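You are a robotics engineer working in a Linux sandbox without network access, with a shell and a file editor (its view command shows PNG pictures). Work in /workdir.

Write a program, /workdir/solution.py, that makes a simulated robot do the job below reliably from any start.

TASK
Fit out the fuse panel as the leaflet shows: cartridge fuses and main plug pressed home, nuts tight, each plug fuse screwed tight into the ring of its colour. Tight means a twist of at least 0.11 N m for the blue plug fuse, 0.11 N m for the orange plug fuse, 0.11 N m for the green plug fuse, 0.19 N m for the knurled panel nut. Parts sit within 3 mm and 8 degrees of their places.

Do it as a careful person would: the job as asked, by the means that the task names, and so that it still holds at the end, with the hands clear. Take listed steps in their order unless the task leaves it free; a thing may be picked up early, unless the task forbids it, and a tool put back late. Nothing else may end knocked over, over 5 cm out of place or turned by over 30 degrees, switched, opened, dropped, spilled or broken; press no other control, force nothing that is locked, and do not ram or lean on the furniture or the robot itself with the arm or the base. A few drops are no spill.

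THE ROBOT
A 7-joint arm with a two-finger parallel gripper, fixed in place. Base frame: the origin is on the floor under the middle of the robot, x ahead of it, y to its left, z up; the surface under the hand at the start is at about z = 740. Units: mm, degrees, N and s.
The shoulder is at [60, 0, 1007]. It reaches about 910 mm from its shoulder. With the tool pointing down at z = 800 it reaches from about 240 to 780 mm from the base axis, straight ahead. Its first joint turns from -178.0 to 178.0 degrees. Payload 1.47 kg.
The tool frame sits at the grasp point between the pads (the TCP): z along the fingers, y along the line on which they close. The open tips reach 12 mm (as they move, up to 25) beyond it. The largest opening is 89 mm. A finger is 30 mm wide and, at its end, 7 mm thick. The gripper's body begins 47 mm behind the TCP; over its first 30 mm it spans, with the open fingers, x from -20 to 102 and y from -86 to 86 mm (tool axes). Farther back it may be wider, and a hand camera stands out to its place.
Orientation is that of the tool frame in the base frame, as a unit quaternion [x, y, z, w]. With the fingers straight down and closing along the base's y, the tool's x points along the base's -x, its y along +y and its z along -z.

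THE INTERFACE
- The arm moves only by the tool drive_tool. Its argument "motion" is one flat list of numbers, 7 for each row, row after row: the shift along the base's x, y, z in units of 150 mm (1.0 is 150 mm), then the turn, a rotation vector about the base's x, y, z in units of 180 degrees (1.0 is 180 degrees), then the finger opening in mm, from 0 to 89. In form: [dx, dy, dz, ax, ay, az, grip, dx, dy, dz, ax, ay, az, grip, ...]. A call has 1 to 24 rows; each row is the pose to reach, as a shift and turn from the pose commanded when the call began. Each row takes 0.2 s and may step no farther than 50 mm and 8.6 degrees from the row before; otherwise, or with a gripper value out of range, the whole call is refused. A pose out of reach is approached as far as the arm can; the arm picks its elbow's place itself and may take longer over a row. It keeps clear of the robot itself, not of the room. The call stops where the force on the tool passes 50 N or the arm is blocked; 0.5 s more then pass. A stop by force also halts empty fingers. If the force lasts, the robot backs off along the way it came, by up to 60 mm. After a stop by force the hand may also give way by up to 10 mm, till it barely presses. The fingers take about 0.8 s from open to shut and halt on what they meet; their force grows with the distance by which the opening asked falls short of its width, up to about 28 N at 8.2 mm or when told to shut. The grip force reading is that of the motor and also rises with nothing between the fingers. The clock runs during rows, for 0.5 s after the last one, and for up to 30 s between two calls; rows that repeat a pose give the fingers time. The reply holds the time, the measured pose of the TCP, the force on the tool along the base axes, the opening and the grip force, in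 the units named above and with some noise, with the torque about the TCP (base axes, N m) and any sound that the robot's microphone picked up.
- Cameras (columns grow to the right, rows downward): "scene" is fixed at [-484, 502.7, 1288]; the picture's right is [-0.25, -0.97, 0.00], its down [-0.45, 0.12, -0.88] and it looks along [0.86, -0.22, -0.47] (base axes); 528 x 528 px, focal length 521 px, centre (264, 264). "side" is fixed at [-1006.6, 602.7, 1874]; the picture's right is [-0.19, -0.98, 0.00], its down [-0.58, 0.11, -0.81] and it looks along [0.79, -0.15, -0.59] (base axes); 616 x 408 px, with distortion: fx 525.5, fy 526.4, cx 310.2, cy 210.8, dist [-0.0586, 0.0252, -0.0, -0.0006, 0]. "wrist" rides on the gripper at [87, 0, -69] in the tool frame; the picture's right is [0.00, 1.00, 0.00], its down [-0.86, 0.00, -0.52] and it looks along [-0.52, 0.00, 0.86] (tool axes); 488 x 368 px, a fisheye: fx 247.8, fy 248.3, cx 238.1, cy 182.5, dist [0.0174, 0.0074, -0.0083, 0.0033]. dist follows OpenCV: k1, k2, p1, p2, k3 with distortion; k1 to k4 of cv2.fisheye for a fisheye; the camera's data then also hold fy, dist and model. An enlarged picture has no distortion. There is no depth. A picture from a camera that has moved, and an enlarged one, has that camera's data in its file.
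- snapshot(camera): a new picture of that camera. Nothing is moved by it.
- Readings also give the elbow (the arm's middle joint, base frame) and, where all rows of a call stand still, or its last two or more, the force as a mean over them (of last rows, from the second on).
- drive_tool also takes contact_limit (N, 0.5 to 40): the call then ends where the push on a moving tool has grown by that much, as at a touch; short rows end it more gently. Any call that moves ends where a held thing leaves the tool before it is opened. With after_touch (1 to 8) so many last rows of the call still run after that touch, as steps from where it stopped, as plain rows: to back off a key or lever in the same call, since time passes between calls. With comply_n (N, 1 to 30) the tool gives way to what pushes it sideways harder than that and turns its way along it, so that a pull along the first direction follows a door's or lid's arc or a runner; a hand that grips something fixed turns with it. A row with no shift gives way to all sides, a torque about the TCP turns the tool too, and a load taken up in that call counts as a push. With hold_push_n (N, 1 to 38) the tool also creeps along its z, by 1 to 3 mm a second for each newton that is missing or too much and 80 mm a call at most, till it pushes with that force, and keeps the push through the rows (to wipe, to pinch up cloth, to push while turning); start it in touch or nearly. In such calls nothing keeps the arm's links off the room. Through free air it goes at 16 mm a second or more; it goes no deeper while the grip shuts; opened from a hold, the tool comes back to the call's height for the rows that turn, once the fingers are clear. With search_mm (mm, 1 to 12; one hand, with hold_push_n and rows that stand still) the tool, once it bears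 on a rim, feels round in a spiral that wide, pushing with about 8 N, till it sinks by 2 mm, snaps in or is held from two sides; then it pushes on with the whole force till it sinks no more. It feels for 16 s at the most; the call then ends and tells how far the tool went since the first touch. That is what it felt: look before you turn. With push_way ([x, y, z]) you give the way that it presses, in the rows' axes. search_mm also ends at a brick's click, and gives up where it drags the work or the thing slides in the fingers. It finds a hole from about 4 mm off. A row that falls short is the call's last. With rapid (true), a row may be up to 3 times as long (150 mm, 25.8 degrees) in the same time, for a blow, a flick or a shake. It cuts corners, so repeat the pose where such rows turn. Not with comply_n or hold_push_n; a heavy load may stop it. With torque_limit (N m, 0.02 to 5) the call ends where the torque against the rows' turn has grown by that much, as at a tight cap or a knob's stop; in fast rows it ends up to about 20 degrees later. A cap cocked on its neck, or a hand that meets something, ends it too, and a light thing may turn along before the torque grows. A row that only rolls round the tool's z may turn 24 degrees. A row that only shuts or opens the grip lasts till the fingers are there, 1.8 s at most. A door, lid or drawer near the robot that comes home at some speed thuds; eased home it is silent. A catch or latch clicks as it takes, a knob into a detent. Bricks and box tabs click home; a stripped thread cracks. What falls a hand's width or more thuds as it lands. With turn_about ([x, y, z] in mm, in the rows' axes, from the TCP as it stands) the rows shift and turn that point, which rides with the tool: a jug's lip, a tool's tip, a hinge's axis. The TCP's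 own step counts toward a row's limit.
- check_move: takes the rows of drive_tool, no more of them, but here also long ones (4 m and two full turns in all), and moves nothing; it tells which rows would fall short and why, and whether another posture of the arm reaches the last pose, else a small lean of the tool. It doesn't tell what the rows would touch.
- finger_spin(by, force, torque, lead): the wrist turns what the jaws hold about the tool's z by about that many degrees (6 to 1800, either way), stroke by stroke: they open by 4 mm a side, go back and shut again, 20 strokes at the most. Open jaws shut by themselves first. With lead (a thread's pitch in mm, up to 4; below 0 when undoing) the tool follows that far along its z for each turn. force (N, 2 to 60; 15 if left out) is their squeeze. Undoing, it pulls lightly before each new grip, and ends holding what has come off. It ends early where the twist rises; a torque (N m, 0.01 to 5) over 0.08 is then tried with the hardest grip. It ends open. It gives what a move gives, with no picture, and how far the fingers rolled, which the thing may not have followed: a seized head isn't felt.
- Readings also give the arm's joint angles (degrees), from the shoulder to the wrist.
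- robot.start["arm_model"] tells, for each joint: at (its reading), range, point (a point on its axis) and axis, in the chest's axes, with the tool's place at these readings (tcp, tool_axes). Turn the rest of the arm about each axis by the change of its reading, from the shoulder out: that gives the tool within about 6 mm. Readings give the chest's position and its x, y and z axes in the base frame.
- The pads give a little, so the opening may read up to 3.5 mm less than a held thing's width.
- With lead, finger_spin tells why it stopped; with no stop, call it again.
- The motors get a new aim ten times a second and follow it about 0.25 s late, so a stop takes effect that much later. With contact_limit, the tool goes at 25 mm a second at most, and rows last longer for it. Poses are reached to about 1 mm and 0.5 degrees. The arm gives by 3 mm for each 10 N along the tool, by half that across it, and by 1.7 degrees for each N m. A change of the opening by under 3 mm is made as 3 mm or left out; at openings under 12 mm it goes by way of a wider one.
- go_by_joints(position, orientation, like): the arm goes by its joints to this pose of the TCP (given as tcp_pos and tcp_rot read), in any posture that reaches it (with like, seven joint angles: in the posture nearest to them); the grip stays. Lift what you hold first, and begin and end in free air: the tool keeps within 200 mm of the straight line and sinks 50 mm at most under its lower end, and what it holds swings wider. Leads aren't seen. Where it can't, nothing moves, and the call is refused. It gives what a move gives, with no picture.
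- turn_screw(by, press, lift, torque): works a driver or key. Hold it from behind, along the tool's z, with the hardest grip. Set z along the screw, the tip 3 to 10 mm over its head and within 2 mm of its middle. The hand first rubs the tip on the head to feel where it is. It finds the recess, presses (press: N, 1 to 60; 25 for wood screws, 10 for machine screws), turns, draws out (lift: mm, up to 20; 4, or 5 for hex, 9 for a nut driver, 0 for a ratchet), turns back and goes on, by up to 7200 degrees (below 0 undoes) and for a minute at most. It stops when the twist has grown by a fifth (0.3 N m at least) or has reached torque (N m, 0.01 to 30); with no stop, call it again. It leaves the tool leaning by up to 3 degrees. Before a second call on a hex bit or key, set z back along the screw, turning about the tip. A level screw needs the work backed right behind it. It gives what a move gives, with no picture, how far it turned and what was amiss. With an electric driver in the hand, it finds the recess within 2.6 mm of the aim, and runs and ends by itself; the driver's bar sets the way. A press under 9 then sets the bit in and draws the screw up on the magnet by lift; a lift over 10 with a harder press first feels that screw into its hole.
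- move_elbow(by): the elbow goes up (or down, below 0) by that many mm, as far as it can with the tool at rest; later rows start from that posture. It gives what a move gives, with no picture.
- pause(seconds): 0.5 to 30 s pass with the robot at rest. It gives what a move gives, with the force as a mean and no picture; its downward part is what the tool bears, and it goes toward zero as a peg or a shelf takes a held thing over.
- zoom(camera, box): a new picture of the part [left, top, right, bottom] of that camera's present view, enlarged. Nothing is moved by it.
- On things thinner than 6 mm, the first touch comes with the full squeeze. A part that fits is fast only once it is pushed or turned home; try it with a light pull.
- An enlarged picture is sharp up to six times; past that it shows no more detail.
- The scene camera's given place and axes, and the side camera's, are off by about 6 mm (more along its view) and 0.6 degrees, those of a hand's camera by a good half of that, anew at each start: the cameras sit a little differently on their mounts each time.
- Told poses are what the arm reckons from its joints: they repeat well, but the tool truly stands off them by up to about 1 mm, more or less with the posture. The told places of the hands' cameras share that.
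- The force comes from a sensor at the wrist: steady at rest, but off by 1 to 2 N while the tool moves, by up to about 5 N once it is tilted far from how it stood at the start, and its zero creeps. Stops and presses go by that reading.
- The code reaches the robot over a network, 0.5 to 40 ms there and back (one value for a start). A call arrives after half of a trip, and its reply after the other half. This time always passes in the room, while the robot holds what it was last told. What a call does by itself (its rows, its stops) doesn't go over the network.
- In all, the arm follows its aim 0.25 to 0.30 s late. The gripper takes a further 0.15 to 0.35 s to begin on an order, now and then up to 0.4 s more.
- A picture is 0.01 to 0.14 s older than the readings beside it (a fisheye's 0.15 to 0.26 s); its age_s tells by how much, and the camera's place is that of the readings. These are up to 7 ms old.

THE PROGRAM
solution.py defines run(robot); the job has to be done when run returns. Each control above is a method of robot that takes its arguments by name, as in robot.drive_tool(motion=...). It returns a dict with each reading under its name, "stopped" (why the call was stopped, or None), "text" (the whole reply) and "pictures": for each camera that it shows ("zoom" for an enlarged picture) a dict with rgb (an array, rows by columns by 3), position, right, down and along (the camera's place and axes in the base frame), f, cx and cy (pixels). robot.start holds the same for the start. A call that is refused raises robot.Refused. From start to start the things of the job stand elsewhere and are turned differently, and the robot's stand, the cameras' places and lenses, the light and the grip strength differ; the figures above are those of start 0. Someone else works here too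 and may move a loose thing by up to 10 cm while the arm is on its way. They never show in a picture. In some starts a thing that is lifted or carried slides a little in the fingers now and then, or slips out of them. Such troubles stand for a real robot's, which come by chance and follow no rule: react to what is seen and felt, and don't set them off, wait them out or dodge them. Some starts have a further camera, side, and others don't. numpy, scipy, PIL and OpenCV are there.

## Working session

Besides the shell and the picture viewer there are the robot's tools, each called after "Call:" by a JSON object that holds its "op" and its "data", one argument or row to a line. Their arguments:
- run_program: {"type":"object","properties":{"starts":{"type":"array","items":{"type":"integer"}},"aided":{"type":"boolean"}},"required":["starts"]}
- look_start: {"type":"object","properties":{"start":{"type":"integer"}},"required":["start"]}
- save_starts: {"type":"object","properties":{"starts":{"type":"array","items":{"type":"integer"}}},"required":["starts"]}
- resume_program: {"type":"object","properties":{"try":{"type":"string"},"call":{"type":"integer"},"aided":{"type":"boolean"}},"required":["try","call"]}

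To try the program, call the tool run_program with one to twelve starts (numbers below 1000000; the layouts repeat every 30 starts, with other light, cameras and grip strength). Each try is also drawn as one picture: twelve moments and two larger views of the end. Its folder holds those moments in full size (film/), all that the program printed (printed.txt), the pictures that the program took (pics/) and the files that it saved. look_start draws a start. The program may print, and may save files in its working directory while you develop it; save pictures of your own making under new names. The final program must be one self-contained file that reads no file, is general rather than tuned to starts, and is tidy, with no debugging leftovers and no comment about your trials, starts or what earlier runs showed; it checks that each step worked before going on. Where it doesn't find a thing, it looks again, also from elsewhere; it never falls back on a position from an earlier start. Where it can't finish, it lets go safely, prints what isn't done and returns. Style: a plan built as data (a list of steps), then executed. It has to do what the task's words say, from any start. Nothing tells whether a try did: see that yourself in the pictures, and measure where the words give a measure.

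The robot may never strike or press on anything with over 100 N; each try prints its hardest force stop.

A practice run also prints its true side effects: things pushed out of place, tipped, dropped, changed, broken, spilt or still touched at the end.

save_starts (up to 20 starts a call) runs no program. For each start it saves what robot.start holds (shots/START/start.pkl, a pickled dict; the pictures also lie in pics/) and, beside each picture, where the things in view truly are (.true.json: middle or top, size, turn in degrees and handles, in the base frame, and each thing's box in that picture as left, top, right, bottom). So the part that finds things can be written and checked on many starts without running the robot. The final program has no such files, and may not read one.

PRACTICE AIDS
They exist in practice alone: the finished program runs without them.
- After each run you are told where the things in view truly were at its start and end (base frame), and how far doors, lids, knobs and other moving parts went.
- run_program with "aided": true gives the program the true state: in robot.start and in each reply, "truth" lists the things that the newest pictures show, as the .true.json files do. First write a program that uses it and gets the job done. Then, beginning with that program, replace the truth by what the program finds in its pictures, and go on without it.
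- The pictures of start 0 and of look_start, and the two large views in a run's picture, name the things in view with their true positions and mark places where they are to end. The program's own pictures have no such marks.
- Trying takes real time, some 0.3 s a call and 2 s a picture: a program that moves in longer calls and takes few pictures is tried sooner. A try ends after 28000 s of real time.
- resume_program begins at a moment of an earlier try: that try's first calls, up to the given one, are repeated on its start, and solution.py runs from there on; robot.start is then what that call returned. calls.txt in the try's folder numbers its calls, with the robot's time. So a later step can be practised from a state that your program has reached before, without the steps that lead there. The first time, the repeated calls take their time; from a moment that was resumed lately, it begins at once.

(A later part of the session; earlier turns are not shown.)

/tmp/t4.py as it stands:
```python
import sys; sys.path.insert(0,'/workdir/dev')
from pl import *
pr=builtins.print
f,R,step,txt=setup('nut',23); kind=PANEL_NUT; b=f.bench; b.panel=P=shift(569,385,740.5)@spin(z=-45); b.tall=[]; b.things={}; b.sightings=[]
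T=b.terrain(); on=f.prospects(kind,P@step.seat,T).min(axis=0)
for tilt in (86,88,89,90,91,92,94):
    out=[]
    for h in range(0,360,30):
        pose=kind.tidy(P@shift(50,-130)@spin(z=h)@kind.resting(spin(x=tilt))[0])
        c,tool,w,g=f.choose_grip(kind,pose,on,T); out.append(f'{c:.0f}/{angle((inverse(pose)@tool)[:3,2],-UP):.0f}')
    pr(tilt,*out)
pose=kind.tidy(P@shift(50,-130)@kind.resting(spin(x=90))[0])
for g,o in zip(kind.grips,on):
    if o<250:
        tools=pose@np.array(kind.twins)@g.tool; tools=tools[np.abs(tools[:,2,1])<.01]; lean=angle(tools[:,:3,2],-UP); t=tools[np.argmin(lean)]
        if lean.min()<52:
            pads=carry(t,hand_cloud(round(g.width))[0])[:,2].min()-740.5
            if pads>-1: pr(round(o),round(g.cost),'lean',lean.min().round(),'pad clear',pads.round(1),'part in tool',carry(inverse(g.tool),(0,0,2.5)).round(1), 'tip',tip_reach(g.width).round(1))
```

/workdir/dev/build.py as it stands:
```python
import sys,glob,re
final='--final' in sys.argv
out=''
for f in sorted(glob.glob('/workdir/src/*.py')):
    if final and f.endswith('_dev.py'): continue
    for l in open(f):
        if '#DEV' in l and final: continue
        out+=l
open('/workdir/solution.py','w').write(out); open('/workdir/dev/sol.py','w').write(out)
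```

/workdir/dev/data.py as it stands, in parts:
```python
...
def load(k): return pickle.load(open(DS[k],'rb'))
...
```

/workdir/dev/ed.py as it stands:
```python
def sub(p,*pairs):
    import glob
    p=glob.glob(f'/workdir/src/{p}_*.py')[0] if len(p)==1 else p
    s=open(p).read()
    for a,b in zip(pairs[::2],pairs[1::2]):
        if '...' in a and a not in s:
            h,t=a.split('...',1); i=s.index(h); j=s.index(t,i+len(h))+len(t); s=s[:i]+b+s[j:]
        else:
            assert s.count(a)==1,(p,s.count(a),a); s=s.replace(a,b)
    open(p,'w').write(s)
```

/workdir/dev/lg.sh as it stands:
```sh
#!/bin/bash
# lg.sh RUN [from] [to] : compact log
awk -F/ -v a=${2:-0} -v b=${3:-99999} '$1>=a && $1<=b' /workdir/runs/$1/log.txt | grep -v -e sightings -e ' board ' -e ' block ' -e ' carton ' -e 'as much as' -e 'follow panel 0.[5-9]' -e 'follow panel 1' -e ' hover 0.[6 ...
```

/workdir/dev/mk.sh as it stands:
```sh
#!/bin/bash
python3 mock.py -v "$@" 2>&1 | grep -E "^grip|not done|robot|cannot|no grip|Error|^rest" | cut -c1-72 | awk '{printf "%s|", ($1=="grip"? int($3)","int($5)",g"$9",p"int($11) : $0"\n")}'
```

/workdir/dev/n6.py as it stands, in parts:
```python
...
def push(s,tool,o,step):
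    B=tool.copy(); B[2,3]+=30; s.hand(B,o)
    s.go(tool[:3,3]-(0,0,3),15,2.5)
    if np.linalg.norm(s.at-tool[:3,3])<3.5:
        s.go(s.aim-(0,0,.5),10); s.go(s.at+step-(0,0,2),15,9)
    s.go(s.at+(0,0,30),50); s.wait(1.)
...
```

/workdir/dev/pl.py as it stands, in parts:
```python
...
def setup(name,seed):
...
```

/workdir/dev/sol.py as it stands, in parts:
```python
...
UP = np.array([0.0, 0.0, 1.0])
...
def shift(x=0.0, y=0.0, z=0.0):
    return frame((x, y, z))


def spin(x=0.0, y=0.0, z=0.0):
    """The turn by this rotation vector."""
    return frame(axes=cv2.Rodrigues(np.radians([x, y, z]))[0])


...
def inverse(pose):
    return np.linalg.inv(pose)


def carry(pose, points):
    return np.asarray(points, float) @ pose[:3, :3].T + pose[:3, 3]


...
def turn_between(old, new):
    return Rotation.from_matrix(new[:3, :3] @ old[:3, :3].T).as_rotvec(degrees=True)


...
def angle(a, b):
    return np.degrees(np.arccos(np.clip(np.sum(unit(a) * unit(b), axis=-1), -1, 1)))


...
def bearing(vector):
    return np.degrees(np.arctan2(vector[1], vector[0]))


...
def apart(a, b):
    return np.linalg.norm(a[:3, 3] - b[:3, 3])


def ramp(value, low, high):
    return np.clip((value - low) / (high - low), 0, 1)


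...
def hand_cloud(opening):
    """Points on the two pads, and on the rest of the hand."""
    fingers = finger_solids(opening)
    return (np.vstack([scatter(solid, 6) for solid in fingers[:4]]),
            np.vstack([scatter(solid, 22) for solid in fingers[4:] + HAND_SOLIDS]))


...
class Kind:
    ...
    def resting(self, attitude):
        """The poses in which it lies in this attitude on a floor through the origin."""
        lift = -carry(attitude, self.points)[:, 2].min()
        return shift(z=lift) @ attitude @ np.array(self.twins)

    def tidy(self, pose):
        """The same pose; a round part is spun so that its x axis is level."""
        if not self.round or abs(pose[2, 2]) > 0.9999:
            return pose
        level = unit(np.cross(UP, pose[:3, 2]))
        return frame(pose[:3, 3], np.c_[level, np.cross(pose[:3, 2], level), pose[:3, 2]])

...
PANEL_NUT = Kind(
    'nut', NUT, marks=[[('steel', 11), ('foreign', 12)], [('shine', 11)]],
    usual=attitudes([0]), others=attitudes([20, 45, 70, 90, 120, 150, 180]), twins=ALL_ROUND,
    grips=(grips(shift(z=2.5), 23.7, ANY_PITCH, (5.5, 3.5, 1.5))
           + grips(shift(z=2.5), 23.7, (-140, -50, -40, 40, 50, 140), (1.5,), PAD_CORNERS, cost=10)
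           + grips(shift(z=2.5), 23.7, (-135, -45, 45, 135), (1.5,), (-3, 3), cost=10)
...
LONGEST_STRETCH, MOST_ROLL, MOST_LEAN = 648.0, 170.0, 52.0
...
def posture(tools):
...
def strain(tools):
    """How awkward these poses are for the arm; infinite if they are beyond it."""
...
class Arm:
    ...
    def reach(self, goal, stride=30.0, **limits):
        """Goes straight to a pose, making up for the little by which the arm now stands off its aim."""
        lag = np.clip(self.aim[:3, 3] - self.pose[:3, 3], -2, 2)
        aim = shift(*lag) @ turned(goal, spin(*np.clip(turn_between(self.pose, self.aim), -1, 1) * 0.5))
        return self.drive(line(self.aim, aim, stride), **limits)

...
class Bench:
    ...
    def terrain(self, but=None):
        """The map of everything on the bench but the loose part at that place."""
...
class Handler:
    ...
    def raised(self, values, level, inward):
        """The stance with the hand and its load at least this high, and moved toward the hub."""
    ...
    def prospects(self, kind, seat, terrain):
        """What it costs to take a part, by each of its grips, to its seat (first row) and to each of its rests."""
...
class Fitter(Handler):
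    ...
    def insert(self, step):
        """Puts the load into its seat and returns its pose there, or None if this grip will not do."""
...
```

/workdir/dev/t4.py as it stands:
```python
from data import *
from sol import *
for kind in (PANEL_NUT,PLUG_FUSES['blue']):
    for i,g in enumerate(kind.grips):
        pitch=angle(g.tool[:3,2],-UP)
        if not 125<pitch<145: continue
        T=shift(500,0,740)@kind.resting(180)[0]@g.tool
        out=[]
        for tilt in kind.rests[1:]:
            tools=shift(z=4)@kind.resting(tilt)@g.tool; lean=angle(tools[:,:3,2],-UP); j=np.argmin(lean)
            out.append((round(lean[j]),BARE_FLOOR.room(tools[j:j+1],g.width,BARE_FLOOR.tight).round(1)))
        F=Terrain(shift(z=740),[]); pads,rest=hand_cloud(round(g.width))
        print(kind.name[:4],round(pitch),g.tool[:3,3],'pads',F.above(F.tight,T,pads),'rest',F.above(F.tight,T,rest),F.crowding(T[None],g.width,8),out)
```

```bash
cd /workdir; cat > /tmp/e7.py <<'EOF'
import sys; sys.path.insert(0,'/workdir/dev')
from ed import sub
sub('e', '''    sideways: np.ndarray  # the part of the lean that is across the arm''', '''    sideways: np.ndarray  # the part of the lean that is across the arm, to its left''',
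'np.abs(angle(z, np.cross(UP, ahead)) - 90))', '90 - angle(z, np.cross(UP, ahead)))',
'''    cost = (0.2 * lean + sideways...    return np.where(able, cost, np.inf)''', '''    cost = (0.2 * lean + np.abs(sideways) * (0.15 + ramp(stretch, 560, 640)) + 15 * ramp(np.abs(roll), 140, MOST_ROLL)
            + 30 * ramp(stretch, 590, LONGEST_STRETCH) ** 2 + 30 * ramp(stretch, 330, 220) + 15 * ramp(bend, 10, -30))
    spun = np.clip(np.degrees(np.arctan2(sideways, bend)), -80, 80)
    most_roll = np.maximum(np.abs(roll) + np.abs(sideways), np.abs(roll - spun))
    able = (stretch < LONGEST_STRETCH) & (stretch > 210) & (lean < MOST_LEAN) & (most_roll < MOST_ROLL)
    return np.where(able, cost, np.inf)''')
sub('g', '''        routes = []
...        for stops in sorted(''', '''        # Between two leaning poses with a nearly straight wrist, the wrist may turn over unless it is bent on the way.
        upright = (max(posture(self.arm.aim).bend, posture(goal).bend) < 15
                   and np.linalg.norm(turn_between(self.arm.aim, goal)) > 15)
        routes = []
        for level, inward in itertools.product((0, 55, 80, 130, 190), (0, 70, 160, 600)):
            halfway = [self.raised((start + end) / 2 * (1, 1, 1, 0, 0, 1), level, inward)] if upright else []
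            routes.append([start, self.raised(start, level, 0), self.raised(start, level, inward), *halfway,
                           self.raised(end, level, inward), self.raised(end, level, 0), end])
        for stops in sorted(''',
'''        arm.reach(shift(z=-3) @ tool, 1.5, contact_limit=3)
''', '''        arm.reach(shift(z=-3 * push.presses) @ tool, 1.5, contact_limit=3)
''', '''        if apart(arm.pose, tool) < 3.5:
''', '''        if (arm.pose - tool)[2, 3] < 3.5:
''')
sub('d', '''        made += [(shift(rear - 4 - front, -tip[1], bottom + 5 - tip[2]) @ tool, 0, lean, False),
                 (shift(*crown - tip) @ tool, 0, 150.0 + 2 * lean, True)]''', '''        broadside = yaw % 180 > 0
        made += [(shift(rear - 4 - front, -tip[1], bottom + 4 - tip[2]) @ tool, 0, lean - 20 * broadside, False),
                 (shift(*crown - tip) @ tool, 0, 250.0 + 2 * lean + 60 * broadside, True)]''')
EOF
python3 /tmp/e7.py; python3 dev/build.py; cd dev; python3 /tmp/t4.py; cat > /tmp/t1.py <<'EOF'
import sys; sys.path.insert(0,'/workdir/dev')
from mock import *
pr=builtins.print
Q,T=pickle.load(open('/tmp/qt.pkl','rb'))
p=posture(T); spun=np.clip(np.degrees(np.arctan2(p.sideways,p.bend)),-80,80); m=(np.abs(p.sideways)>12)&(Q[:,5]>5)&(np.abs(Q[:,2])<25)
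pr(np.percentile((Q[:,6]-p.roll)[m]/-spun[m],[1,10,50,90,99]))
EOF
python3 /tmp/t1.py
```

```text
86 256/50 232/50 227/50 226/50 338/90 336/90 336/90 338/90 339/90 227/50 232/50 336/90
88 262/50 236/50 230/50 229/50 337/90 336/90 336/90 337/90 338/90 230/50 236/50 336/90
89 264/50 238/50 231/50 230/50 337/90 336/90 336/90 337/90 338/90 231/50 238/50 336/90
90 266/50 240/50 233/50 232/50 336/90 335/90 335/90 336/90 337/90 233/50 240/50 335/90
91 269/50 243/50 235/50 234/50 337/90 336/90 336/90 337/90 338/90 235/50 243/50 336/90
92 336/90 337/90 338/90 338/90 337/90 336/90 336/90 337/90 338/90 338/90 337/90 336/90
94 336/90 338/90 339/90 339/90 338/90 336/90 336/90 338/90 339/90 339/90 338/90 336/90
181 27 lean 40.0 pad clear -0.1 part in tool [-0.   0.  21.4] tip 24.9
176 31 lean 40.0 pad clear 1.4 part in tool [-0.  -0.  23.4] tip 24.9
170 28 lean 50.0 pad clear -0.2 part in tool [-0.  -0.  23.4] tip 24.9
170 28 lean 50.0 pad clear -0.2 part in tool [ 0.  -0.  23.4] tip 24.9
179 36 lean 45.0 pad clear 2.7 part in tool [ 3.  -0.  23.4] tip 24.9
[0.19 0.54 0.83 1.17 1.96]
```

```bash
cd /workdir/dev; cat > /tmp/t4b.py <<'EOF'
import sys; sys.path.insert(0,'/workdir/dev')
from pl import *
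pr=builtins.print
f,R,step,txt=setup('nut',23); kind=PANEL_NUT; b=f.bench; b.panel=P=shift(569,385,740.5)@spin(z=-45); b.tall=[]; b.things={}; b.sightings=[]
T=b.terrain(); ons=f.prospects(kind,P@step.seat,T); on=ons.min(axis=0)
for tilt in (90,92):
  pose=kind.tidy(P@shift(50,-130)@spin(z=90)@kind.resting(spin(x=tilt))[0]); pr(tilt,pose[2,3])
  for i,(g,o) in enumerate(zip(kind.grips,on)):
    pitch=np.degrees(np.arctan2(-g.tool[0,2],-g.tool[2,2]))
    if 35<abs(pitch)<55:
        tools=pose@np.array(kind.twins)@g.tool; tools=tools[np.abs(tools[:,2,1])<.01]; lean=angle(tools[:,:3,2],-UP); t=tools[np.argmin(lean)]
        pads,rest=(carry(t,c)[:,2].min()-740.5 for c in hand_cloud(round(g.width)))
        if pads>-0.5 and pitch>0: pr('  pitch',pitch.round(),'on',ons[:,i].round(),round(g.cost),'lean',lean.min().round(),'pad',pads.round(1),'rest',rest.round(),'part in tool',carry(inverse(g.tool),(0,0,2.5)).round(1),'strain',strain(t).round())
EOF
python3 /tmp/t4b.py
```

```text
90 752.7
  pitch 40.0 on [ inf  inf 325.  inf] 30 lean 50.0 pad 2.5 rest 30.0 part in tool [-7.  -0.  19.4] strain 17.0
  pitch 40.0 on [ inf  inf 325.  inf] 34 lean 50.0 pad 3.8 rest 31.0 part in tool [-7.   0.  21.4] strain 17.0
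  pitch 40.0 on [ inf 170. 325.  inf] 28 lean 50.0 pad -0.2 rest 27.0 part in tool [ 0.  -0.  23.4] strain 17.0
  pitch 40.0 on [ inf  inf 325.  inf] 38 lean 50.0 pad 5.1 rest 32.0 part in tool [-7.   0.  23.4] strain 17.0
  pitch 50.0 on [ inf  inf 320.  inf] 34 lean 40.0 pad 2.9 rest 35.0 part in tool [-7.   0.  19.4] strain 14.0
  pitch 50.0 on [ inf  inf 320.  inf] 27 lean 40.0 pad -0.1 rest 32.0 part in tool [ 0.   0.  21.4] strain 14.0
  pitch 50.0 on [ inf  inf 320.  inf] 38 lean 40.0 pad 4.4 rest 36.0 part in tool [-7.   0.  21.4] strain 14.0
  pitch 50.0 on [ inf  inf 320.  inf] 31 lean 40.0 pad 1.4 rest 33.0 part in tool [ 0.  -0.  23.4] strain 14.0
  pitch 50.0 on [ inf  inf 320.  inf] 42 lean 40.0 pad 5.9 rest 38.0 part in tool [-7.   0.  23.4] strain 14.0
  pitch 40.0 on [ inf  inf 325.  inf] 47 lean 50.0 pad 8.6 rest 36.0 part in tool [-11.5   0.   23.4] strain 17.0
  pitch 50.0 on [ inf  inf 320.  inf] 50 lean 40.0 pad 8.8 rest 41.0 part in tool [-11.5   0.   23.4] strain 14.0
  pitch 45.0 on [ inf  inf 322.  inf] 36 lean 45.0 pad 2.7 rest 32.0 part in tool [-3.  -0.  23.4] strain 15.0
92 752.901965069848
  pitch 40.0 on [ inf  inf 325.  inf] 30 lean 52.0 pad 2.6 rest 29.0 part in tool [-7.  -0.  19.4] strain inf
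  pitch 40.0 on [ inf  inf 325.  inf] 34 lean 52.0 pad 3.9 rest 30.0 part in tool [-7.   0.  21.4] strain inf
  pitch 40.0 on [ inf 170. 325.  inf] 28 lean 52.0 pad -0.4 rest 26.0 part in tool [ 0.  -0.  23.4] strain inf
  pitch 40.0 on [ inf  inf 325.  inf] 38 lean 52.0 pad 5.1 rest 31.0 part in tool [-7.   0.  23.4] strain inf
  pitch 50.0 on [ inf  inf 320.  inf] 34 lean 42.0 pad 2.9 rest 34.0 part in tool [-7.   0.  19.4] strain 14.0
  pitch 50.0 on [ inf  inf 320.  inf] 27 lean 42.0 pad -0.3 rest 31.0 part in tool [ 0.   0.  21.4] strain 14.0
  pitch 50.0 on [ inf  inf 320.  inf] 38 lean 42.0 pad 4.4 rest 35.0 part in tool [-7.   0.  21.4] strain 14.0
  pitch 50.0 on [ inf  inf 320.  inf] 31 lean 42.0 pad 1.2 rest 32.0 part in tool [ 0.  -0.  23.4] strain 14.0
  pitch 50.0 on [ inf  inf 320.  inf] 42 lean 42.0 pad 5.9 rest 37.0 part in tool [-7.   0.  23.4] strain 14.0
  pitch 40.0 on [ inf  inf 325.  inf] 47 lean 52.0 pad 8.6 rest 35.0 part in tool [-11.5   0.   23.4] strain inf
  pitch 50.0 on [ inf  inf 320.  inf] 50 lean 42.0 pad 8.9 rest 40.0 part in tool [-11.5   0.   23.4] strain 14.0
  pitch 45.0 on [ inf  inf 322.  inf] 36 lean 47.0 pad 2.5 rest 31.0 part in tool [-3.  -0.  23.4] strain 16.0
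```

```bash
cd /workdir; cat > /tmp/e8.py <<'EOF'
import sys; sys.path.insert(0,'/workdir/dev')
from ed import sub
sub('d', '''    def nearest(self, pose, seat):''', '''    def squared(self, pose, ground):
        """The pose without the slight tilt that measuring leaves on a round part that stands or lies flat."""
        tilt = angle(pose[:3, 2], UP)
        flat = 90 * round(tilt / 90)
        if not self.round or self.radius * np.radians(abs(tilt - flat)) > 1.2:
            return self.tidy(pose)
        heading = bearing(pose[:3, 2]) + 90 if flat == 90 else bearing(ground[:3, 0])
        return shift(*pose[:3, 3]) @ spin(z=heading) @ spin(x=flat)

    def nearest(self, pose, seat):''',
'(-135, -45, 45, 135), (1.5,), (-3, 3), cost=10)', '(-140, -135, -45, -40, 0, 40, 45, 135, 140), (1.5,), (-3, 3), cost=10)')
sub('g', '        for flat in (self.bench.panel...        return kind.tidy(shift(z=sunk) @ pose)', '''        pose = kind.squared(pose, self.bench.panel)
        return shift(z=np.clip(self.bench.panel[2, 3] - carry(pose, kind.points)[:, 2].min(), 0, 1.5)) @ pose''')
EOF
python3 /tmp/e8.py; python3 dev/build.py; cd dev; python3 /tmp/t4.py | head -7;  (timeout 560 python3 pl.py nut 0 60 -n > /tmp/p_nut.txt 2>&1 &) ; timeout 560 python3 pl.py fuse 0 60 -n > /tmp/p_fuse.txt 2>&1; cat /tmp/p_nut.txt /tmp/p_fuse.txt
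```

```text
86 250/40 232/50 227/50 226/50 338/90 336/90 336/90 338/90 339/90 227/50 232/50 250/40
88 252/40 236/50 230/50 229/50 337/90 336/90 336/90 337/90 338/90 230/50 236/50 252/40
89 254/40 238/50 231/50 230/50 337/90 336/90 336/90 337/90 338/90 231/50 238/50 254/40
90 255/40 240/50 233/40 232/50 336/90 335/90 335/90 336/90 337/90 233/50 240/50 255/40
91 255/40 243/50 233/40 234/50 337/90 336/90 336/90 337/90 338/90 234/40 243/50 255/40
92 336/90 337/90 338/90 338/90 337/90 336/90 336/90 337/90 338/90 338/90 337/90 336/90
94 336/90 338/90 339/90 339/90 338/90 336/90 336/90 338/90 339/90 339/90 338/90 336/90
   push 23 False [ -0. -96.   0.] lean 0.0
nut seed 23 panel 463,421 nut 2 att [47.  0.  0.] at [172. -49.] z10 r 610 picks 13 None
   push 30 True [-70. -19.   0.] lean 22.0
nut seed 30 panel 675,20 nut 1 att [90.  0.  0.] at [111. 125.] z12 r 806 picks 14 None
   push 11 True [-70. -19.   0.] lean 44.0
fuse seed 11 panel 675,20 plug fuse 1 att [78.  0.  0.] at [388.  12.] z15 r 779 picks 13 None
   push 31 True [-36.  62.   0.] lean 44.0
fuse seed 31 panel 525,70 plug fuse 4 att [180.   0.   0.] at [ 395. -118.] z18 r 521 picks 14 None
   push 38 True [ 42. -42.   0.] lean 0.0
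fuse seed 38 panel 499,385 plug fuse 2 att [78.  0.  0.] at [182.  58.] z15 r 732 picks 12 None
fuse {3: 14, 1: 27, 2: 16, 13: 1, 14: 1, 12: 1}
```

```bash
cd /workdir; cat > dev/drops.json <<'EOF'
{"*":{"only":["cover","plug fuse 1"],"push":[false],"attempts":7,"pick":[[["plug fuse 1",174,-40,66,0]],[["plug fuse 1",160,-20,70,0]],[["plug fuse 1",186,10,66,0]],[["plug fuse 1",60,-72,70,0]]]}}
EOF
sleep 60; cat /tmp/p_nut.txt
```

```text
   push 23 False [ -0. -96.   0.] lean 0.0
nut seed 23 panel 463,421 nut 2 att [47.  0.  0.] at [172. -49.] z10 r 610 picks 13 None
   push 30 True [-70. -19.   0.] lean 22.0
nut seed 30 panel 675,20 nut 1 att [90.  0.  0.] at [111. 125.] z12 r 806 picks 14 None
   push 31 True [-31. -18.   0.] lean 44.0
nut seed 31 panel 525,70 nut 2 att [90.  0.  0.] at [ 392. -118.] z12 r 519 picks 13 None
   push 46 False [ 25. -25.   0.] lean 22.0
nut seed 46 panel 463,491 nut 2 att [180.   0.   0.] at [184.  73.] z7 r 765 picks 15 None
```

Call:
{"op": "run_program", "data": {
  "starts": [80,81,82,83]
}}

```text
start 80: the program ran to its end; ended at 324 s after 185 calls; force stops 0; side effects: none; picture: runs/049_start80/film.png
truly, at the start (base frame, mm): panel cover middle [347.0, 79.0, 751.0], turned -92.0 degrees; cartridge fuse middle [426.0, 323.0, 761.0], turned -87.0 degrees; cartridge fuse middle [473.0, 325.0, 761.0], turned -87.0 degrees; knurled panel nut middle [289.0, 289.0, 747.0], turned -107.0 degrees; knurled panel nut middle [447.0, 496.0, 747.0], turned -85.0 degrees; blue plug fuse middle [291.0, -216.0, 758.0], turned -157.0 degrees; orange plug fuse middle [616.0, -297.0, 758.0], turned -67.0 degrees; green plug fuse middle [561.0, -210.0, 758.0], turned 58.0 degrees; blue plug fuse middle [560.0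, -132.0, 758.0], turned 54.0 degrees; main plug middle [643.0, 331.0, 758.0], turned 25.0 degrees; fuse panel middle [525.0, 70.0, 763.0], turned -90.0 degrees; drilled fuse block middle [450.0, -180.0, 751.0], turned -90.0 degrees; fuse panel leaflet middle [768.0, 43.0, 873.0], turned -91.0 degrees
truly, at the end (base frame, mm): panel cover middle [525.0, 70.0, 785.0], turned -90.0 degrees; cartridge fuse middle [426.0, 323.0, 761.0], turned -87.0 degrees; cartridge fuse middle [473.0, 325.0, 761.0], turned -87.0 degrees; knurled panel nut middle [289.0, 289.0, 747.0], turned -107.0 degrees; knurled panel nut middle [447.0, 496.0, 747.0], turned -85.0 degrees; blue plug fuse middle [485.0, -104.0, 758.0], turned -62.0 degrees; orange plug fuse middle [616.0, -297.0, 758.0], turned -67.0 degrees; green plug fuse middle [561.0, -210.0, 758.0], turned 58.0 degrees; blue plug fuse middle [557.0, 35.0, 775.0], turned 110.0 degrees; main plug middle [643.0, 331.0, 758.0], turned 25.0 degrees; fuse panel middle [525.0, 70.0, 763.0], turned -90.0 degrees; fuse parts board middle [455.0, 324.0, 752.0], turned -87.0 degrees; drilled fuse block middle [450.0, -180.0, 751.0], turned -90.0 degrees; fuse panel leaflet middle [768.0, 43.0, 873.0], turned -91.0 degrees
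truly, parts that move: green mailer right inner wall turns from 90 (shut) to 0 (open) degrees: -0 at the start, -0 to -0 on the way, -0 at the end; green mailer right wall top turns from 90 (shut) to 0 (open) degrees: -0 at the start, -0 to -0 on the way, -0 at the end; green mailer right outer wall turns from 90 (shut) to 0 (open) degrees: -0 at the start, -0 to -0 on the way, -0 at the end; green mailer right front ear turns from 90 (shut) to 0 (open) degrees: -0 at the start, -0 to -0 on the way, -0 at the end; green mailer right back ear turns from 90 (shut) to 0 (open) degrees: 0 at the start, 0 to 0 on the way, 0 at the end
done: cover
plug fuse 1: test drop
plug fuse 1: the blue plug fuse cannot be gripped where it lies
done: plug fuse 1

start 81: the program ran to its end; ended at 325 s after 210 calls; force stops 0; side effects: none; picture: runs/049_start81/film.png
truly, at the start (base frame, mm): panel cover middle [339.0, 301.0, 751.0], turned -44.0 degrees; cartridge fuse middle [213.0, 524.0, 761.0], turned -45.0 degrees; cartridge fuse middle [247.0, 558.0, 761.0], turned -45.0 degrees; knurled panel nut middle [267.0, 688.0, 747.0], turned 48.0 degrees; knurled panel nut middle [254.0, 465.0, 752.0], turned 48.0 degrees; blue plug fuse middle [664.0, 101.0, 758.0], turned -87.0 degrees; orange plug fuse middle [515.0, 76.0, 758.0], turned -70.0 degrees; green plug fuse middle [452.0, 110.0, 758.0], turned 142.0 degrees; blue plug fuse middle [684.0, 273.0, 758.0], turned -84.0 degrees; main plug middle [107.0, 467.0, 762.0], turned -17.0 degrees; drilled fuse block middle [587.0, 191.0, 751.0], turned -45.0 degrees; fuse panel middle [463.0, 421.0, 763.0], turned -45.0 degrees
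truly, at the end (base frame, mm): panel cover middle [464.0, 421.0, 785.0], turned -45.0 degrees; cartridge fuse middle [213.0, 524.0, 761.0], turned -45.0 degrees; cartridge fuse middle [247.0, 558.0, 761.0], turned -45.0 degrees; knurled panel nut middle [267.0, 688.0, 747.0], turned 48.0 degrees; knurled panel nut middle [254.0, 465.0, 752.0], turned 48.0 degrees; blue plug fuse middle [587.0, 54.0, 758.0], turned -88.0 degrees; orange plug fuse middle [515.0, 76.0, 758.0], turned -70.0 degrees; green plug fuse middle [452.0, 110.0, 758.0], turned 142.0 degrees; blue plug fuse middle [511.0, 419.0, 775.0], turned 78.0 degrees; main plug middle [107.0, 467.0, 762.0], turned -17.0 degrees; fuse panel middle [463.0, 421.0, 763.0], turned -45.0 degrees; fuse parts board middle [233.0, 544.0, 752.0], turned -45.0 degrees; drilled fuse block middle [587.0, 191.0, 751.0], turned -45.0 degrees; fuse panel leaflet middle [625.0, 561.0, 873.0], turned -40.0 degrees
truly, parts that move: green mailer right inner wall turns from 90 (shut) to 0 (open) degrees: -0 at the start, -0 to -0 on the way, -0 at the end; green mailer right wall top turns from 90 (shut) to 0 (open) degrees: -0 at the start, -0 to -0 on the way, -0 at the end; green mailer right outer wall turns from 90 (shut) to 0 (open) degrees: -0 at the start, -0 to -0 on the way, -0 at the end; green mailer right front ear turns from 90 (shut) to 0 (open) degrees: -0 at the start, -0 to -0 on the way, -0 at the end; green mailer right back ear turns from 90 (shut) to 0 (open) degrees: 0 at the start, 0 to 0 on the way, 0 at the end
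done: cover
plug fuse 1: test drop
plug fuse 1: the blue plug fuse cannot be gripped where it lies
done: plug fuse 1

start 82: the program ran to its end; ended at 307 s after 193 calls; force stops 0; side effects: none; picture: runs/049_start82/film.png
truly, at the start (base frame, mm): panel cover middle [376.0, 186.0, 751.0], turned -43.0 degrees; cartridge fuse middle [279.0, 480.0, 761.0], turned -32.0 degrees; cartridge fuse middle [304.0, 520.0, 761.0], turned -32.0 degrees; knurled panel nut middle [360.0, 504.0, 755.0], turned -73.0 degrees; knurled panel nut middle [197.0, 432.0, 755.0], turned 39.0 degrees; blue plug fuse middle [583.0, -31.0, 758.0], turned 58.0 degrees; orange plug fuse middle [520.0, 4.0, 758.0], turned 69.0 degrees; green plug fuse middle [752.0, 55.0, 758.0], turned -137.0 degrees; blue plug fuse middle [704.0, 183.0, 758.0], turned 80.0 degrees; main plug middle [169.0, 313.0, 762.0], turned -156.0 degrees; drilled fuse block middle [622.0, 85.0, 751.0], turned -45.0 degrees; fuse panel middle [499.0, 315.0, 763.0], turned -45.0 degrees
truly, at the end (base frame, mm): panel cover middle [498.0, 315.0, 785.0], turned -45.0 degrees; cartridge fuse middle [279.0, 480.0, 761.0], turned -32.0 degrees; cartridge fuse middle [304.0, 520.0, 761.0], turned -32.0 degrees; knurled panel nut middle [360.0, 504.0, 755.0], turned -73.0 degrees; knurled panel nut middle [197.0, 432.0, 755.0], turned 39.0 degrees; blue plug fuse middle [614.0, 179.0, 759.0], turned 135.0 degrees; orange plug fuse middle [520.0, 4.0, 758.0], turned 69.0 degrees; green plug fuse middle [752.0, 55.0, 758.0], turned -137.0 degrees; blue plug fuse middle [546.0, 313.0, 775.0], turned 81.0 degrees; main plug middle [169.0, 313.0, 762.0], turned -156.0 degrees; fuse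 panel middle [498.0, 315.0, 763.0], turned -45.0 degrees; fuse parts board middle [294.0, 504.0, 752.0], turned -32.0 degrees; drilled fuse block middle [622.0, 85.0, 751.0], turned -45.0 degrees; fuse panel leaflet middle [729.0, 396.0, 873.0], turned -53.0 degrees
truly, parts that move: green mailer right inner wall turns from 90 (shut) to 0 (open) degrees: -0 at the start, -0 to -0 on the way, -0 at the end; green mailer right wall top turns from 90 (shut) to 0 (open) degrees: -0 at the start, -0 to -0 on the way, -0 at the end; green mailer right outer wall turns from 90 (shut) to 0 (open) degrees: -0 at the start, -0 to -0 on the way, -0 at the end; green mailer right front ear turns from 90 (shut) to 0 (open) degrees: -0 at the start, -0 to -0 on the way, -0 at the end; green mailer right back ear turns from 90 (shut) to 0 (open) degrees: 0 at the start, 0 to 0 on the way, 0 at the end
done: cover
plug fuse 1: test drop
plug fuse 1: the blue plug fuse cannot be gripped where it lies
done: plug fuse 1

start 83: the program ran to its end; ended at 337 s after 194 calls; force stops 0; side effects: none; picture: runs/049_start83/film.png
truly, at the start (base frame, mm): panel cover middle [337.0, 235.0, 751.0], turned -40.0 degrees; cartridge fuse middle [206.0, 482.0, 761.0], turned -39.0 degrees; cartridge fuse middle [236.0, 519.0, 761.0], turned -39.0 degrees; knurled panel nut middle [84.0, 526.0, 747.0], turned -70.0 degrees; knurled panel nut middle [113.0, 374.0, 747.0], turned 60.0 degrees; blue plug fuse middle [453.0, 61.0, 758.0], turned 9.0 degrees; orange plug fuse middle [524.0, 28.0, 758.0], turned -146.0 degrees; green plug fuse middle [681.0, 233.0, 758.0], turned 92.0 degrees; blue plug fuse middle [722.0, 128.0, 758.0], turned 119.0 degrees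; main plug middle [175.0, 612.0, 761.0], turned -103.0 degrees; fuse parts board middle [225.0, 504.0, 752.0], turned -39.0 degrees; green mailer right inner wall middle [3.0, 644.0, 741.0], turned to -0.0 degrees (shut 90.0, open 0.0)
truly, at the end (base frame, mm): panel cover middle [463.0, 351.0, 785.0], turned -45.0 degrees; cartridge fuse middle [206.0, 482.0, 761.0], turned -39.0 degrees; cartridge fuse middle [236.0, 519.0, 761.0], turned -39.0 degrees; knurled panel nut middle [84.0, 526.0, 747.0], turned -70.0 degrees; knurled panel nut middle [113.0, 374.0, 747.0], turned 60.0 degrees; blue plug fuse middle [453.0, 61.0, 758.0], turned 9.0 degrees; orange plug fuse middle [524.0, 28.0, 758.0], turned -146.0 degrees; green plug fuse middle [681.0, 233.0, 758.0], turned 92.0 degrees; blue plug fuse middle [511.0, 348.0, 775.0], turned -129.0 degrees; main plug middle [175.0, 612.0, 761.0], turned -103.0 degrees; fuse panel middle [463.0, 350.0, 763.0], turned -45.0 degrees; fuse parts board middle [225.0, 504.0, 752.0], turned -39.0 degrees; drilled fuse block middle [587.0, 120.0, 751.0], turned -45.0 degrees; fuse panel leaflet middle [587.0, 553.0, 873.0], turned -58.0 degrees
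truly, parts that move: green mailer right inner wall turns from 90 (shut) to 0 (open) degrees: -0 at the start, -0 to -0 on the way, -0 at the end; green mailer right wall top turns from 90 (shut) to 0 (open) degrees: -0 at the start, -0 to -0 on the way, -0 at the end; green mailer right outer wall turns from 90 (shut) to 0 (open) degrees: -0 at the start, -0 to -0 on the way, -0 at the end; green mailer right front ear turns from 90 (shut) to 0 (open) degrees: -0 at the start, -0 to -0 on the way, -0 at the end; green mailer right back ear turns from 90 (shut) to 0 (open) degrees: 0 at the start, 0 to 0 on the way, 0 at the end
done: cover
plug fuse 1: test drop
plug fuse 1: the blue plug fuse cannot be gripped where it lies
done: plug fuse 1
```

```bash
cd /workdir; cat dev/drops.json; echo '{}' > dev/drops.json; python3 dev/build.py; wc -l src/*.py solution.py; ls runs | tail -20
```

```text
{"*":{"only":["cover","plug fuse 1"],"push":[false],"attempts":7,"pick":[[["plug fuse 1",174,-40,66,0]],[["plug fuse 1",160,-20,70,0]],[["plug fuse 1",186,10,66,0]],[["plug fuse 1",60,-72,70,0]]]}}
    97 src/a_geometry.py
   170 src/b_shapes.py
   390 src/c_vision.py
   203 src/d_parts.py
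   315 src/e_motion.py
   169 src/f_bench.py
   602 src/g_handling.py
   336 src/h_fitting.py
   145 src/z_dev.py
  2427 solution.py
  4854 total
043_start82
043_start83
043_start84
043_start85
043_start86
043_start87
043_start88
043_start89
044_start87
045_start87
046_start87
047_start87
048_start84
048_start85
048_start86
048_start87
049_start80
049_start81
049_start82
049_start83
```

```bash
cd /workdir; for s in 80 81 82 83; do echo "== $s"; bash dev/lg.sh 049_start$s 0 999 150 | grep -E "TEST|FORCED|draw out|touched|drawn|examine|>>" | head -30; done
```

```text
== 80
66 examine cover 0.78 at [-8.9 -177.7 1.] tilt 0.5
97 examine cover 0.81 at [-0.2 0. 34.1] tilt 0.3
103 examine blue plug fuse 0.98 at [285.8 -233.6 18.6] tilt 0.2
107 examine blue plug fuse 0.93 at [285.9 -233.6 18.8] tilt 0.2
126 TEST DROP at [174. -40.5 66.2] tilt 0.3
130 >> plug fuse 1: test drop
166 examine blue plug fuse 0.93 at [202.5 35.2 17.7] tilt 0.1
170 examine blue plug fuse 0.85 at [203. 34.9 18.7] tilt 0.1
170 FORCED PUSH, true cost -12.92
170 draw out 0 False [-23.18 -6.21 0.] [0. 0. -1.] [-0.26 0.97 0.] [-0. -33.77 10.21]
200 touched [-0.13 -0.19 -0.45]
202 drawn [0.25 0.31 1.05] [0.1 0.3 -0.2]
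204 >> plug fuse 1: the blue plug fuse cannot be gripped where it lies
237 examine blue plug fuse 0.94 at [182.6 28.4 18.] tilt 0.0
241 examine blue plug fuse 0.83 at [182.8 28.4 18.2] tilt 0.1
== 81
64 examine cover 0.85 at [-2.7 -172.8 0.4] tilt 0.2
96 examine cover 0.85 at [0.1 -0.3 34.2] tilt 0.1
102 examine blue plug fuse 1.00 at [367.3 -82.6 19.7] tilt 0.3
105 examine blue plug fuse 0.17 at [367.7 -82.8 18.9] tilt 0.3
110 examine blue plug fuse 0.97 at [260.6 51.6 18.7] tilt 0.3
114 examine blue plug fuse 0.95 at [260.9 51.8 18.1] tilt 0.3
133 TEST DROP at [160.6 -20.3 70.3] tilt 0.1
136 >> plug fuse 1: test drop
172 examine blue plug fuse 0.96 at [173.7 -19.5 18.] tilt 0.1
176 examine blue plug fuse 0.89 at [174. -19.4 18.1] tilt 0.4
176 FORCED PUSH, true cost 2.19
176 draw out 0 False [-0. -60. 0.] [0. -0. -1.] [0. 1. 0.] [-35.3 -0.29 10.21]
188 touched [-0.64 -0.27 0.31]
192 drawn [-0.25 -0.27 -0.49] [-0.2 0.1 0.]
193 >> plug fuse 1: the blue plug fuse cannot be gripped where it lies
227 examine blue plug fuse 0.88 at [175.2 -75.8 17.7] tilt 0.1
230 examine blue plug fuse 0.89 at [175.4 -76. 18.3] tilt 0.2
== 82
64 examine cover 0.92 at [6. -178.3 -0.3] tilt 0.2
98 examine cover 0.86 at [0.1 -0.1 33.7] tilt 0.1
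104 examine blue plug fuse 0.98 at [304.1 -184. 18.4] tilt 0.1
107 examine blue plug fuse 0.98 at [304.1 -184.2 18.1] tilt 0.2
125 TEST DROP at [186.2 9.5 65.4] tilt 0.4
128 >> plug fuse 1: test drop
165 examine blue plug fuse 0.98 at [186.5 7.9 18.2] tilt 0.2
168 examine blue plug fuse 0.95 at [186.5 8. 18.] tilt 0.1
168 FORCED PUSH, true cost -7.85
168 draw out 0 False [-6.21 -23.18 0.] [-0. -0. -1.] [0.97 -0.26 0.] [-0. 33.77 10.21]
180 touched [-0.41 0.36 0.16]
182 drawn [-0.02 -0.1 -0.14] [0. -0.2 -0.1]
183 >> plug fuse 1: the blue plug fuse cannot be gripped where it lies
218 examine blue plug fuse 0.96 at [237.9 52.4 18.1] tilt 0.2
222 examine blue plug fuse 0.94 at [238.1 52.3 18.3] tilt 0.0
== 83
61 examine cover 0.94 at [-7. -171.5 -0.3] tilt 0.3
93 examine cover 0.86 at [-0.3 0.5 33.9] tilt 0.2
99 examine blue plug fuse 0.93 at [339.9 27.2 18.8] tilt 0.3
104 examine blue plug fuse 0.94 at [340.3 27. 18.1] tilt 0.4
125 TEST DROP at [59.9 -71.8 70.6] tilt 0.2
129 >> plug fuse 1: test drop
168 examine blue plug fuse 0.85 at [79.5 -124.3 17.3] tilt 79.0
172 examine blue plug fuse 0.74 at [78.7 -124. 16.] tilt 79.2
172 FORCED PUSH, true cost 63.18
172 draw out 0 False [-24. 0. 0.] [0. -0. -1.] [0. 1. 0.] [0. -39.98 12.91]
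195 touched [-0.35 0.11 0.23]
198 drawn [0.51 0.5 0.13] [0.7 -0.1 0.3]
199 >> plug fuse 1: the blue plug fuse cannot be gripped where it lies
232 examine blue plug fuse 0.88 at [65.8 -129.1 17.3] tilt 80.4
237 examine blue plug fuse 0.75 at [64.7 -128.8 15.3] tilt 80.6
```

```bash
cd /workdir/dev; (time bash mk.sh 0) 2>&1 | tail -15; (time timeout 400 python3 pl.py cart 0 20) 2>&1 | tail -25
```

```text
19,13,g90.00,p0|5,13,g90.00,p0|1,10,g0.00,p0|-13,23,g0.00,p0|-11,23,g0.00,p0|13,32,g20.00,p0|-1,32,g0.00,p0|7,32,g10.00,p0|-12,32,g0.00,p0|1,11,g0.00,p0|start 0 robot 874 calls 459 pics 92 cpu 22
|
real	0m22.441s
user	0m22.380s
sys	0m0.230s
cart seed 4 panel 428,456 cartridge fuse 2 att [90.  0.  0.] at [-307.   70.] z15 r 768 picks 1 the fingers did not close on the part
cart {1: 18, 'fail': 1, 2: 1}

real	0m20.071s
user	0m19.036s
sys	0m1.232s
```

```bash
cd /workdir/dev; timeout 300 python3 pl.py cart 4,4, -v 2>&1 | tail -30 | cut -c1-220; cat pl.py | head -120
```

```text
examine cartridge fuse 0.90 at [-306.8   70.5   15. ] tilt 90.0
examine cartridge fuse 0.90 at [-306.8   70.5   15. ] tilt 90.0
grip cost 219.07 width 13.70 gap 16 pitch 110.00 posture [609.  37.  14.  20.  -5.]
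hover 0.90 [0. 0. 0.]
cart seed 4 panel 428,456 cartridge fuse 2 att [90.  0.  0.] at [-307.   70.] z15 r 768 picks 1 the fingers did not close on the part
examine cartridge fuse 0.90 at [-306.8   70.5   15. ] tilt 90.0
examine cartridge fuse 0.90 at [-306.8   70.5   15. ] tilt 90.0
grip cost 219.07 width 13.70 gap 16 pitch 110.00 posture [609.  37.  14.  20.  -5.]
hover 0.90 [0. 0. 0.]
cart seed 4 panel 428,456 cartridge fuse 2 att [90.  0.  0.] at [-307.   70.] z15 r 768 picks 1 the fingers did not close on the part
cart {'fail': 2}
# planner sweep: any attitude, anywhere
from mock import *
PANELS=[(463,421,-45),(675,20,-90),(534,279,-45),(499,385,-45),(392,421,-45),(463,350,-45),(463,491,-45),(525,70,-90),(499,315,-45),(428,456,-45),(569,385,-45),(625,-30,-90),(533,491,-45)]
ATT={'plug':(PLUG,[spin(),spin(x=38),spin(x=127),spin(y=95),spin(y=61),spin(x=180)],'main plug'),'nut':(PANEL_NUT,[spin(x=t) for t in (0,47,90,90,180)],'nut 1'),'fuse':(PLUG_FUSES['blue'],[spin(x=t) for t in (0,78,78,180)],'plug fuse 1'),'cart':(CARTRIDGE_FUSE,[spin(x=90)],'cartridge fuse 2')}
R0=Mock(0)
import copy
def setup(name,seed):
    rng=np.random.default_rng(seed); kind,atts,title=ATT[name]
    x,y,h=PANELS[rng.integers(len(PANELS))]; P=shift(x,y,740)@spin(z=h)
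    b=Bench(P); b.things={'board':(BOARD,P@shift(rng.uniform(-282,-250),rng.uniform(-70,-54))@spin(z=rng.uniform(-4,10))),'block':(BLOCK,P@shift(250,-75)),'carton':(CARTON,P@shift(-470,55))}
    leaf=P@shift(rng.uniform(-115,105),rng.uniform(112,150))@spin(z=rng.uniform(-10,7))
    b.tall=[carry(P,slab((-900,600),(250,700),(300,))),carry(P@shift(416),slab((0,400),(-700,700),(900,))),*[carry(leaf,s) for s in LEAFLET_SOLIDS]]
    b.spots=[(P@shift(x,y),1.) for x in range(-410,340,20) for y in range(-170,95,20)]
    steps=[replace(s,kind=s.kind or PLUG_FUSES['blue']) for s in PLAN]
    if name in('nut','fuse'):
        c=[s for s in steps if s.title.startswith(title[:-1])]; step=c[rng.integers(len(c))]
    else: step=[s for s in steps if s.title==title][0]
    for s in steps[:steps.index(step)]: b.fitted[s.title]=(s.kind,s.seat)
    if name=='cart': b.cover=P@shift(0,-175)
    T=b.terrain(); a=rng.integers(len(atts))
    while 1:
        lo,hi={'plug':((-410,-250),(-170,140)),'nut':((-430,-240),(410,165)),'fuse':((165,-240),(400,165)),'cart':((-340,-130),(-150,100))}[name]
        q=rng.uniform(lo,hi); pose=P@shift(*q)@spin(z=rng.uniform(0,360))@kind.resting(atts[a])[0]
        ab=T.above(T.bare,pose,kind.cloud)[0]
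        if ab<-1 and name!='fuse' and T.above(T.bare,shift(z=8)@pose,kind.cloud)[0]>-.5 and abs(T.above(T.bare,shift(*pose[:2,3],740),np.zeros((1,3)))[0]+8)<.5: pose=shift(z=8)@pose; ab=0
        if ab>-.5 and 340<np.hypot(*pose[:2,3])<(850 if name!='fuse' else 820): break
    R=copy.copy(R0); R.panel=P; R.parts=[[kind,pose]]; R.extra=[]
    f=Fitter(R); f.bench=b; b.sightings=[Sighting(kind,pose[:3,3],1)]; f.surveys=1
    R.T=from_stance(np.r_[carry(P,(-40,-170,230)),0,0,0]); R.j7=0; f.arm.note(R.reply()); f.arm.aim=f.arm.pose
    def meas(kind,shape,guesses,views,limit,*a):
        c=[p for p in R.parts if p[0] is kind and apart(p[1],guesses[0])<limit+8]
        if not c: return guesses[0],0
        p=min(c,key=lambda p:apart(p[1],guesses[0]))[1].copy()
        if '-n' in sys.argv: p=shift(*rng.normal(0,.3,2),rng.normal(-.3,.6))@turned(p,spin(*rng.normal(0,1.5 if kind is PANEL_NUT else .7,3)))
        return p,.9
    S.measure=meas; S.Bench.follow_panel=lambda self,*a: self.panel
    S.refine=lambda shape,pose,*a,**k:(pose,0)
    return f,R,step,f'{name} seed {seed} panel {x},{y} {step.title} att {S.six(atts[a])[3:].round()} at {q.round()} z{pose[2,3]-740:.0f} r {np.hypot(*pose[:2,3]):.0f}'
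def case(name,seed):
    f,R,step,txt=setup(name,seed); n=[0]; pick=f.pick
    def spy(*a): n[0]+=1; return pick(*a)
    f.pick=spy
    def draw(push):
        p=R.parts[0]; p[1]=shift(*push.end-p[1][:3,3])@p[1]; f.past_pushes.append(push.start); f.bench.sightings=[Sighting(p[0],push.end,1)]; n[0]+=10
        f.arm.fingers(push.opening); f.travel(within_reach(shift(z=45)@push.tool))
        builtins.print('   push',seed,push.presses,(f.bench.panel[:3,:3].T@push.step).round(),'lean',posture(push.tool).lean.round(),flush=True)
    f.draw_out=draw
    for att in range(4):
        try: f.bring(step); return txt,n[0],None
        except Trouble as e:
            err=str(e)
            if 'no grip takes' not in err and n[0]<10: break
    return txt,n[0],err
if __name__=='__main__':
    import collections
    name=sys.argv[1]; C=collections.Counter()
    for seed in (range(int(sys.argv[2]),int(sys.argv[3])) if ',' not in sys.argv[2] else eval(sys.argv[2])):
        txt,n,err=case(name,seed); C[n if not err else 'fail']+=1
        if err or n>4 or '-v' in sys.argv: builtins.print(txt,'picks',n,err,flush=True)
    builtins.print(name,dict(C))
```

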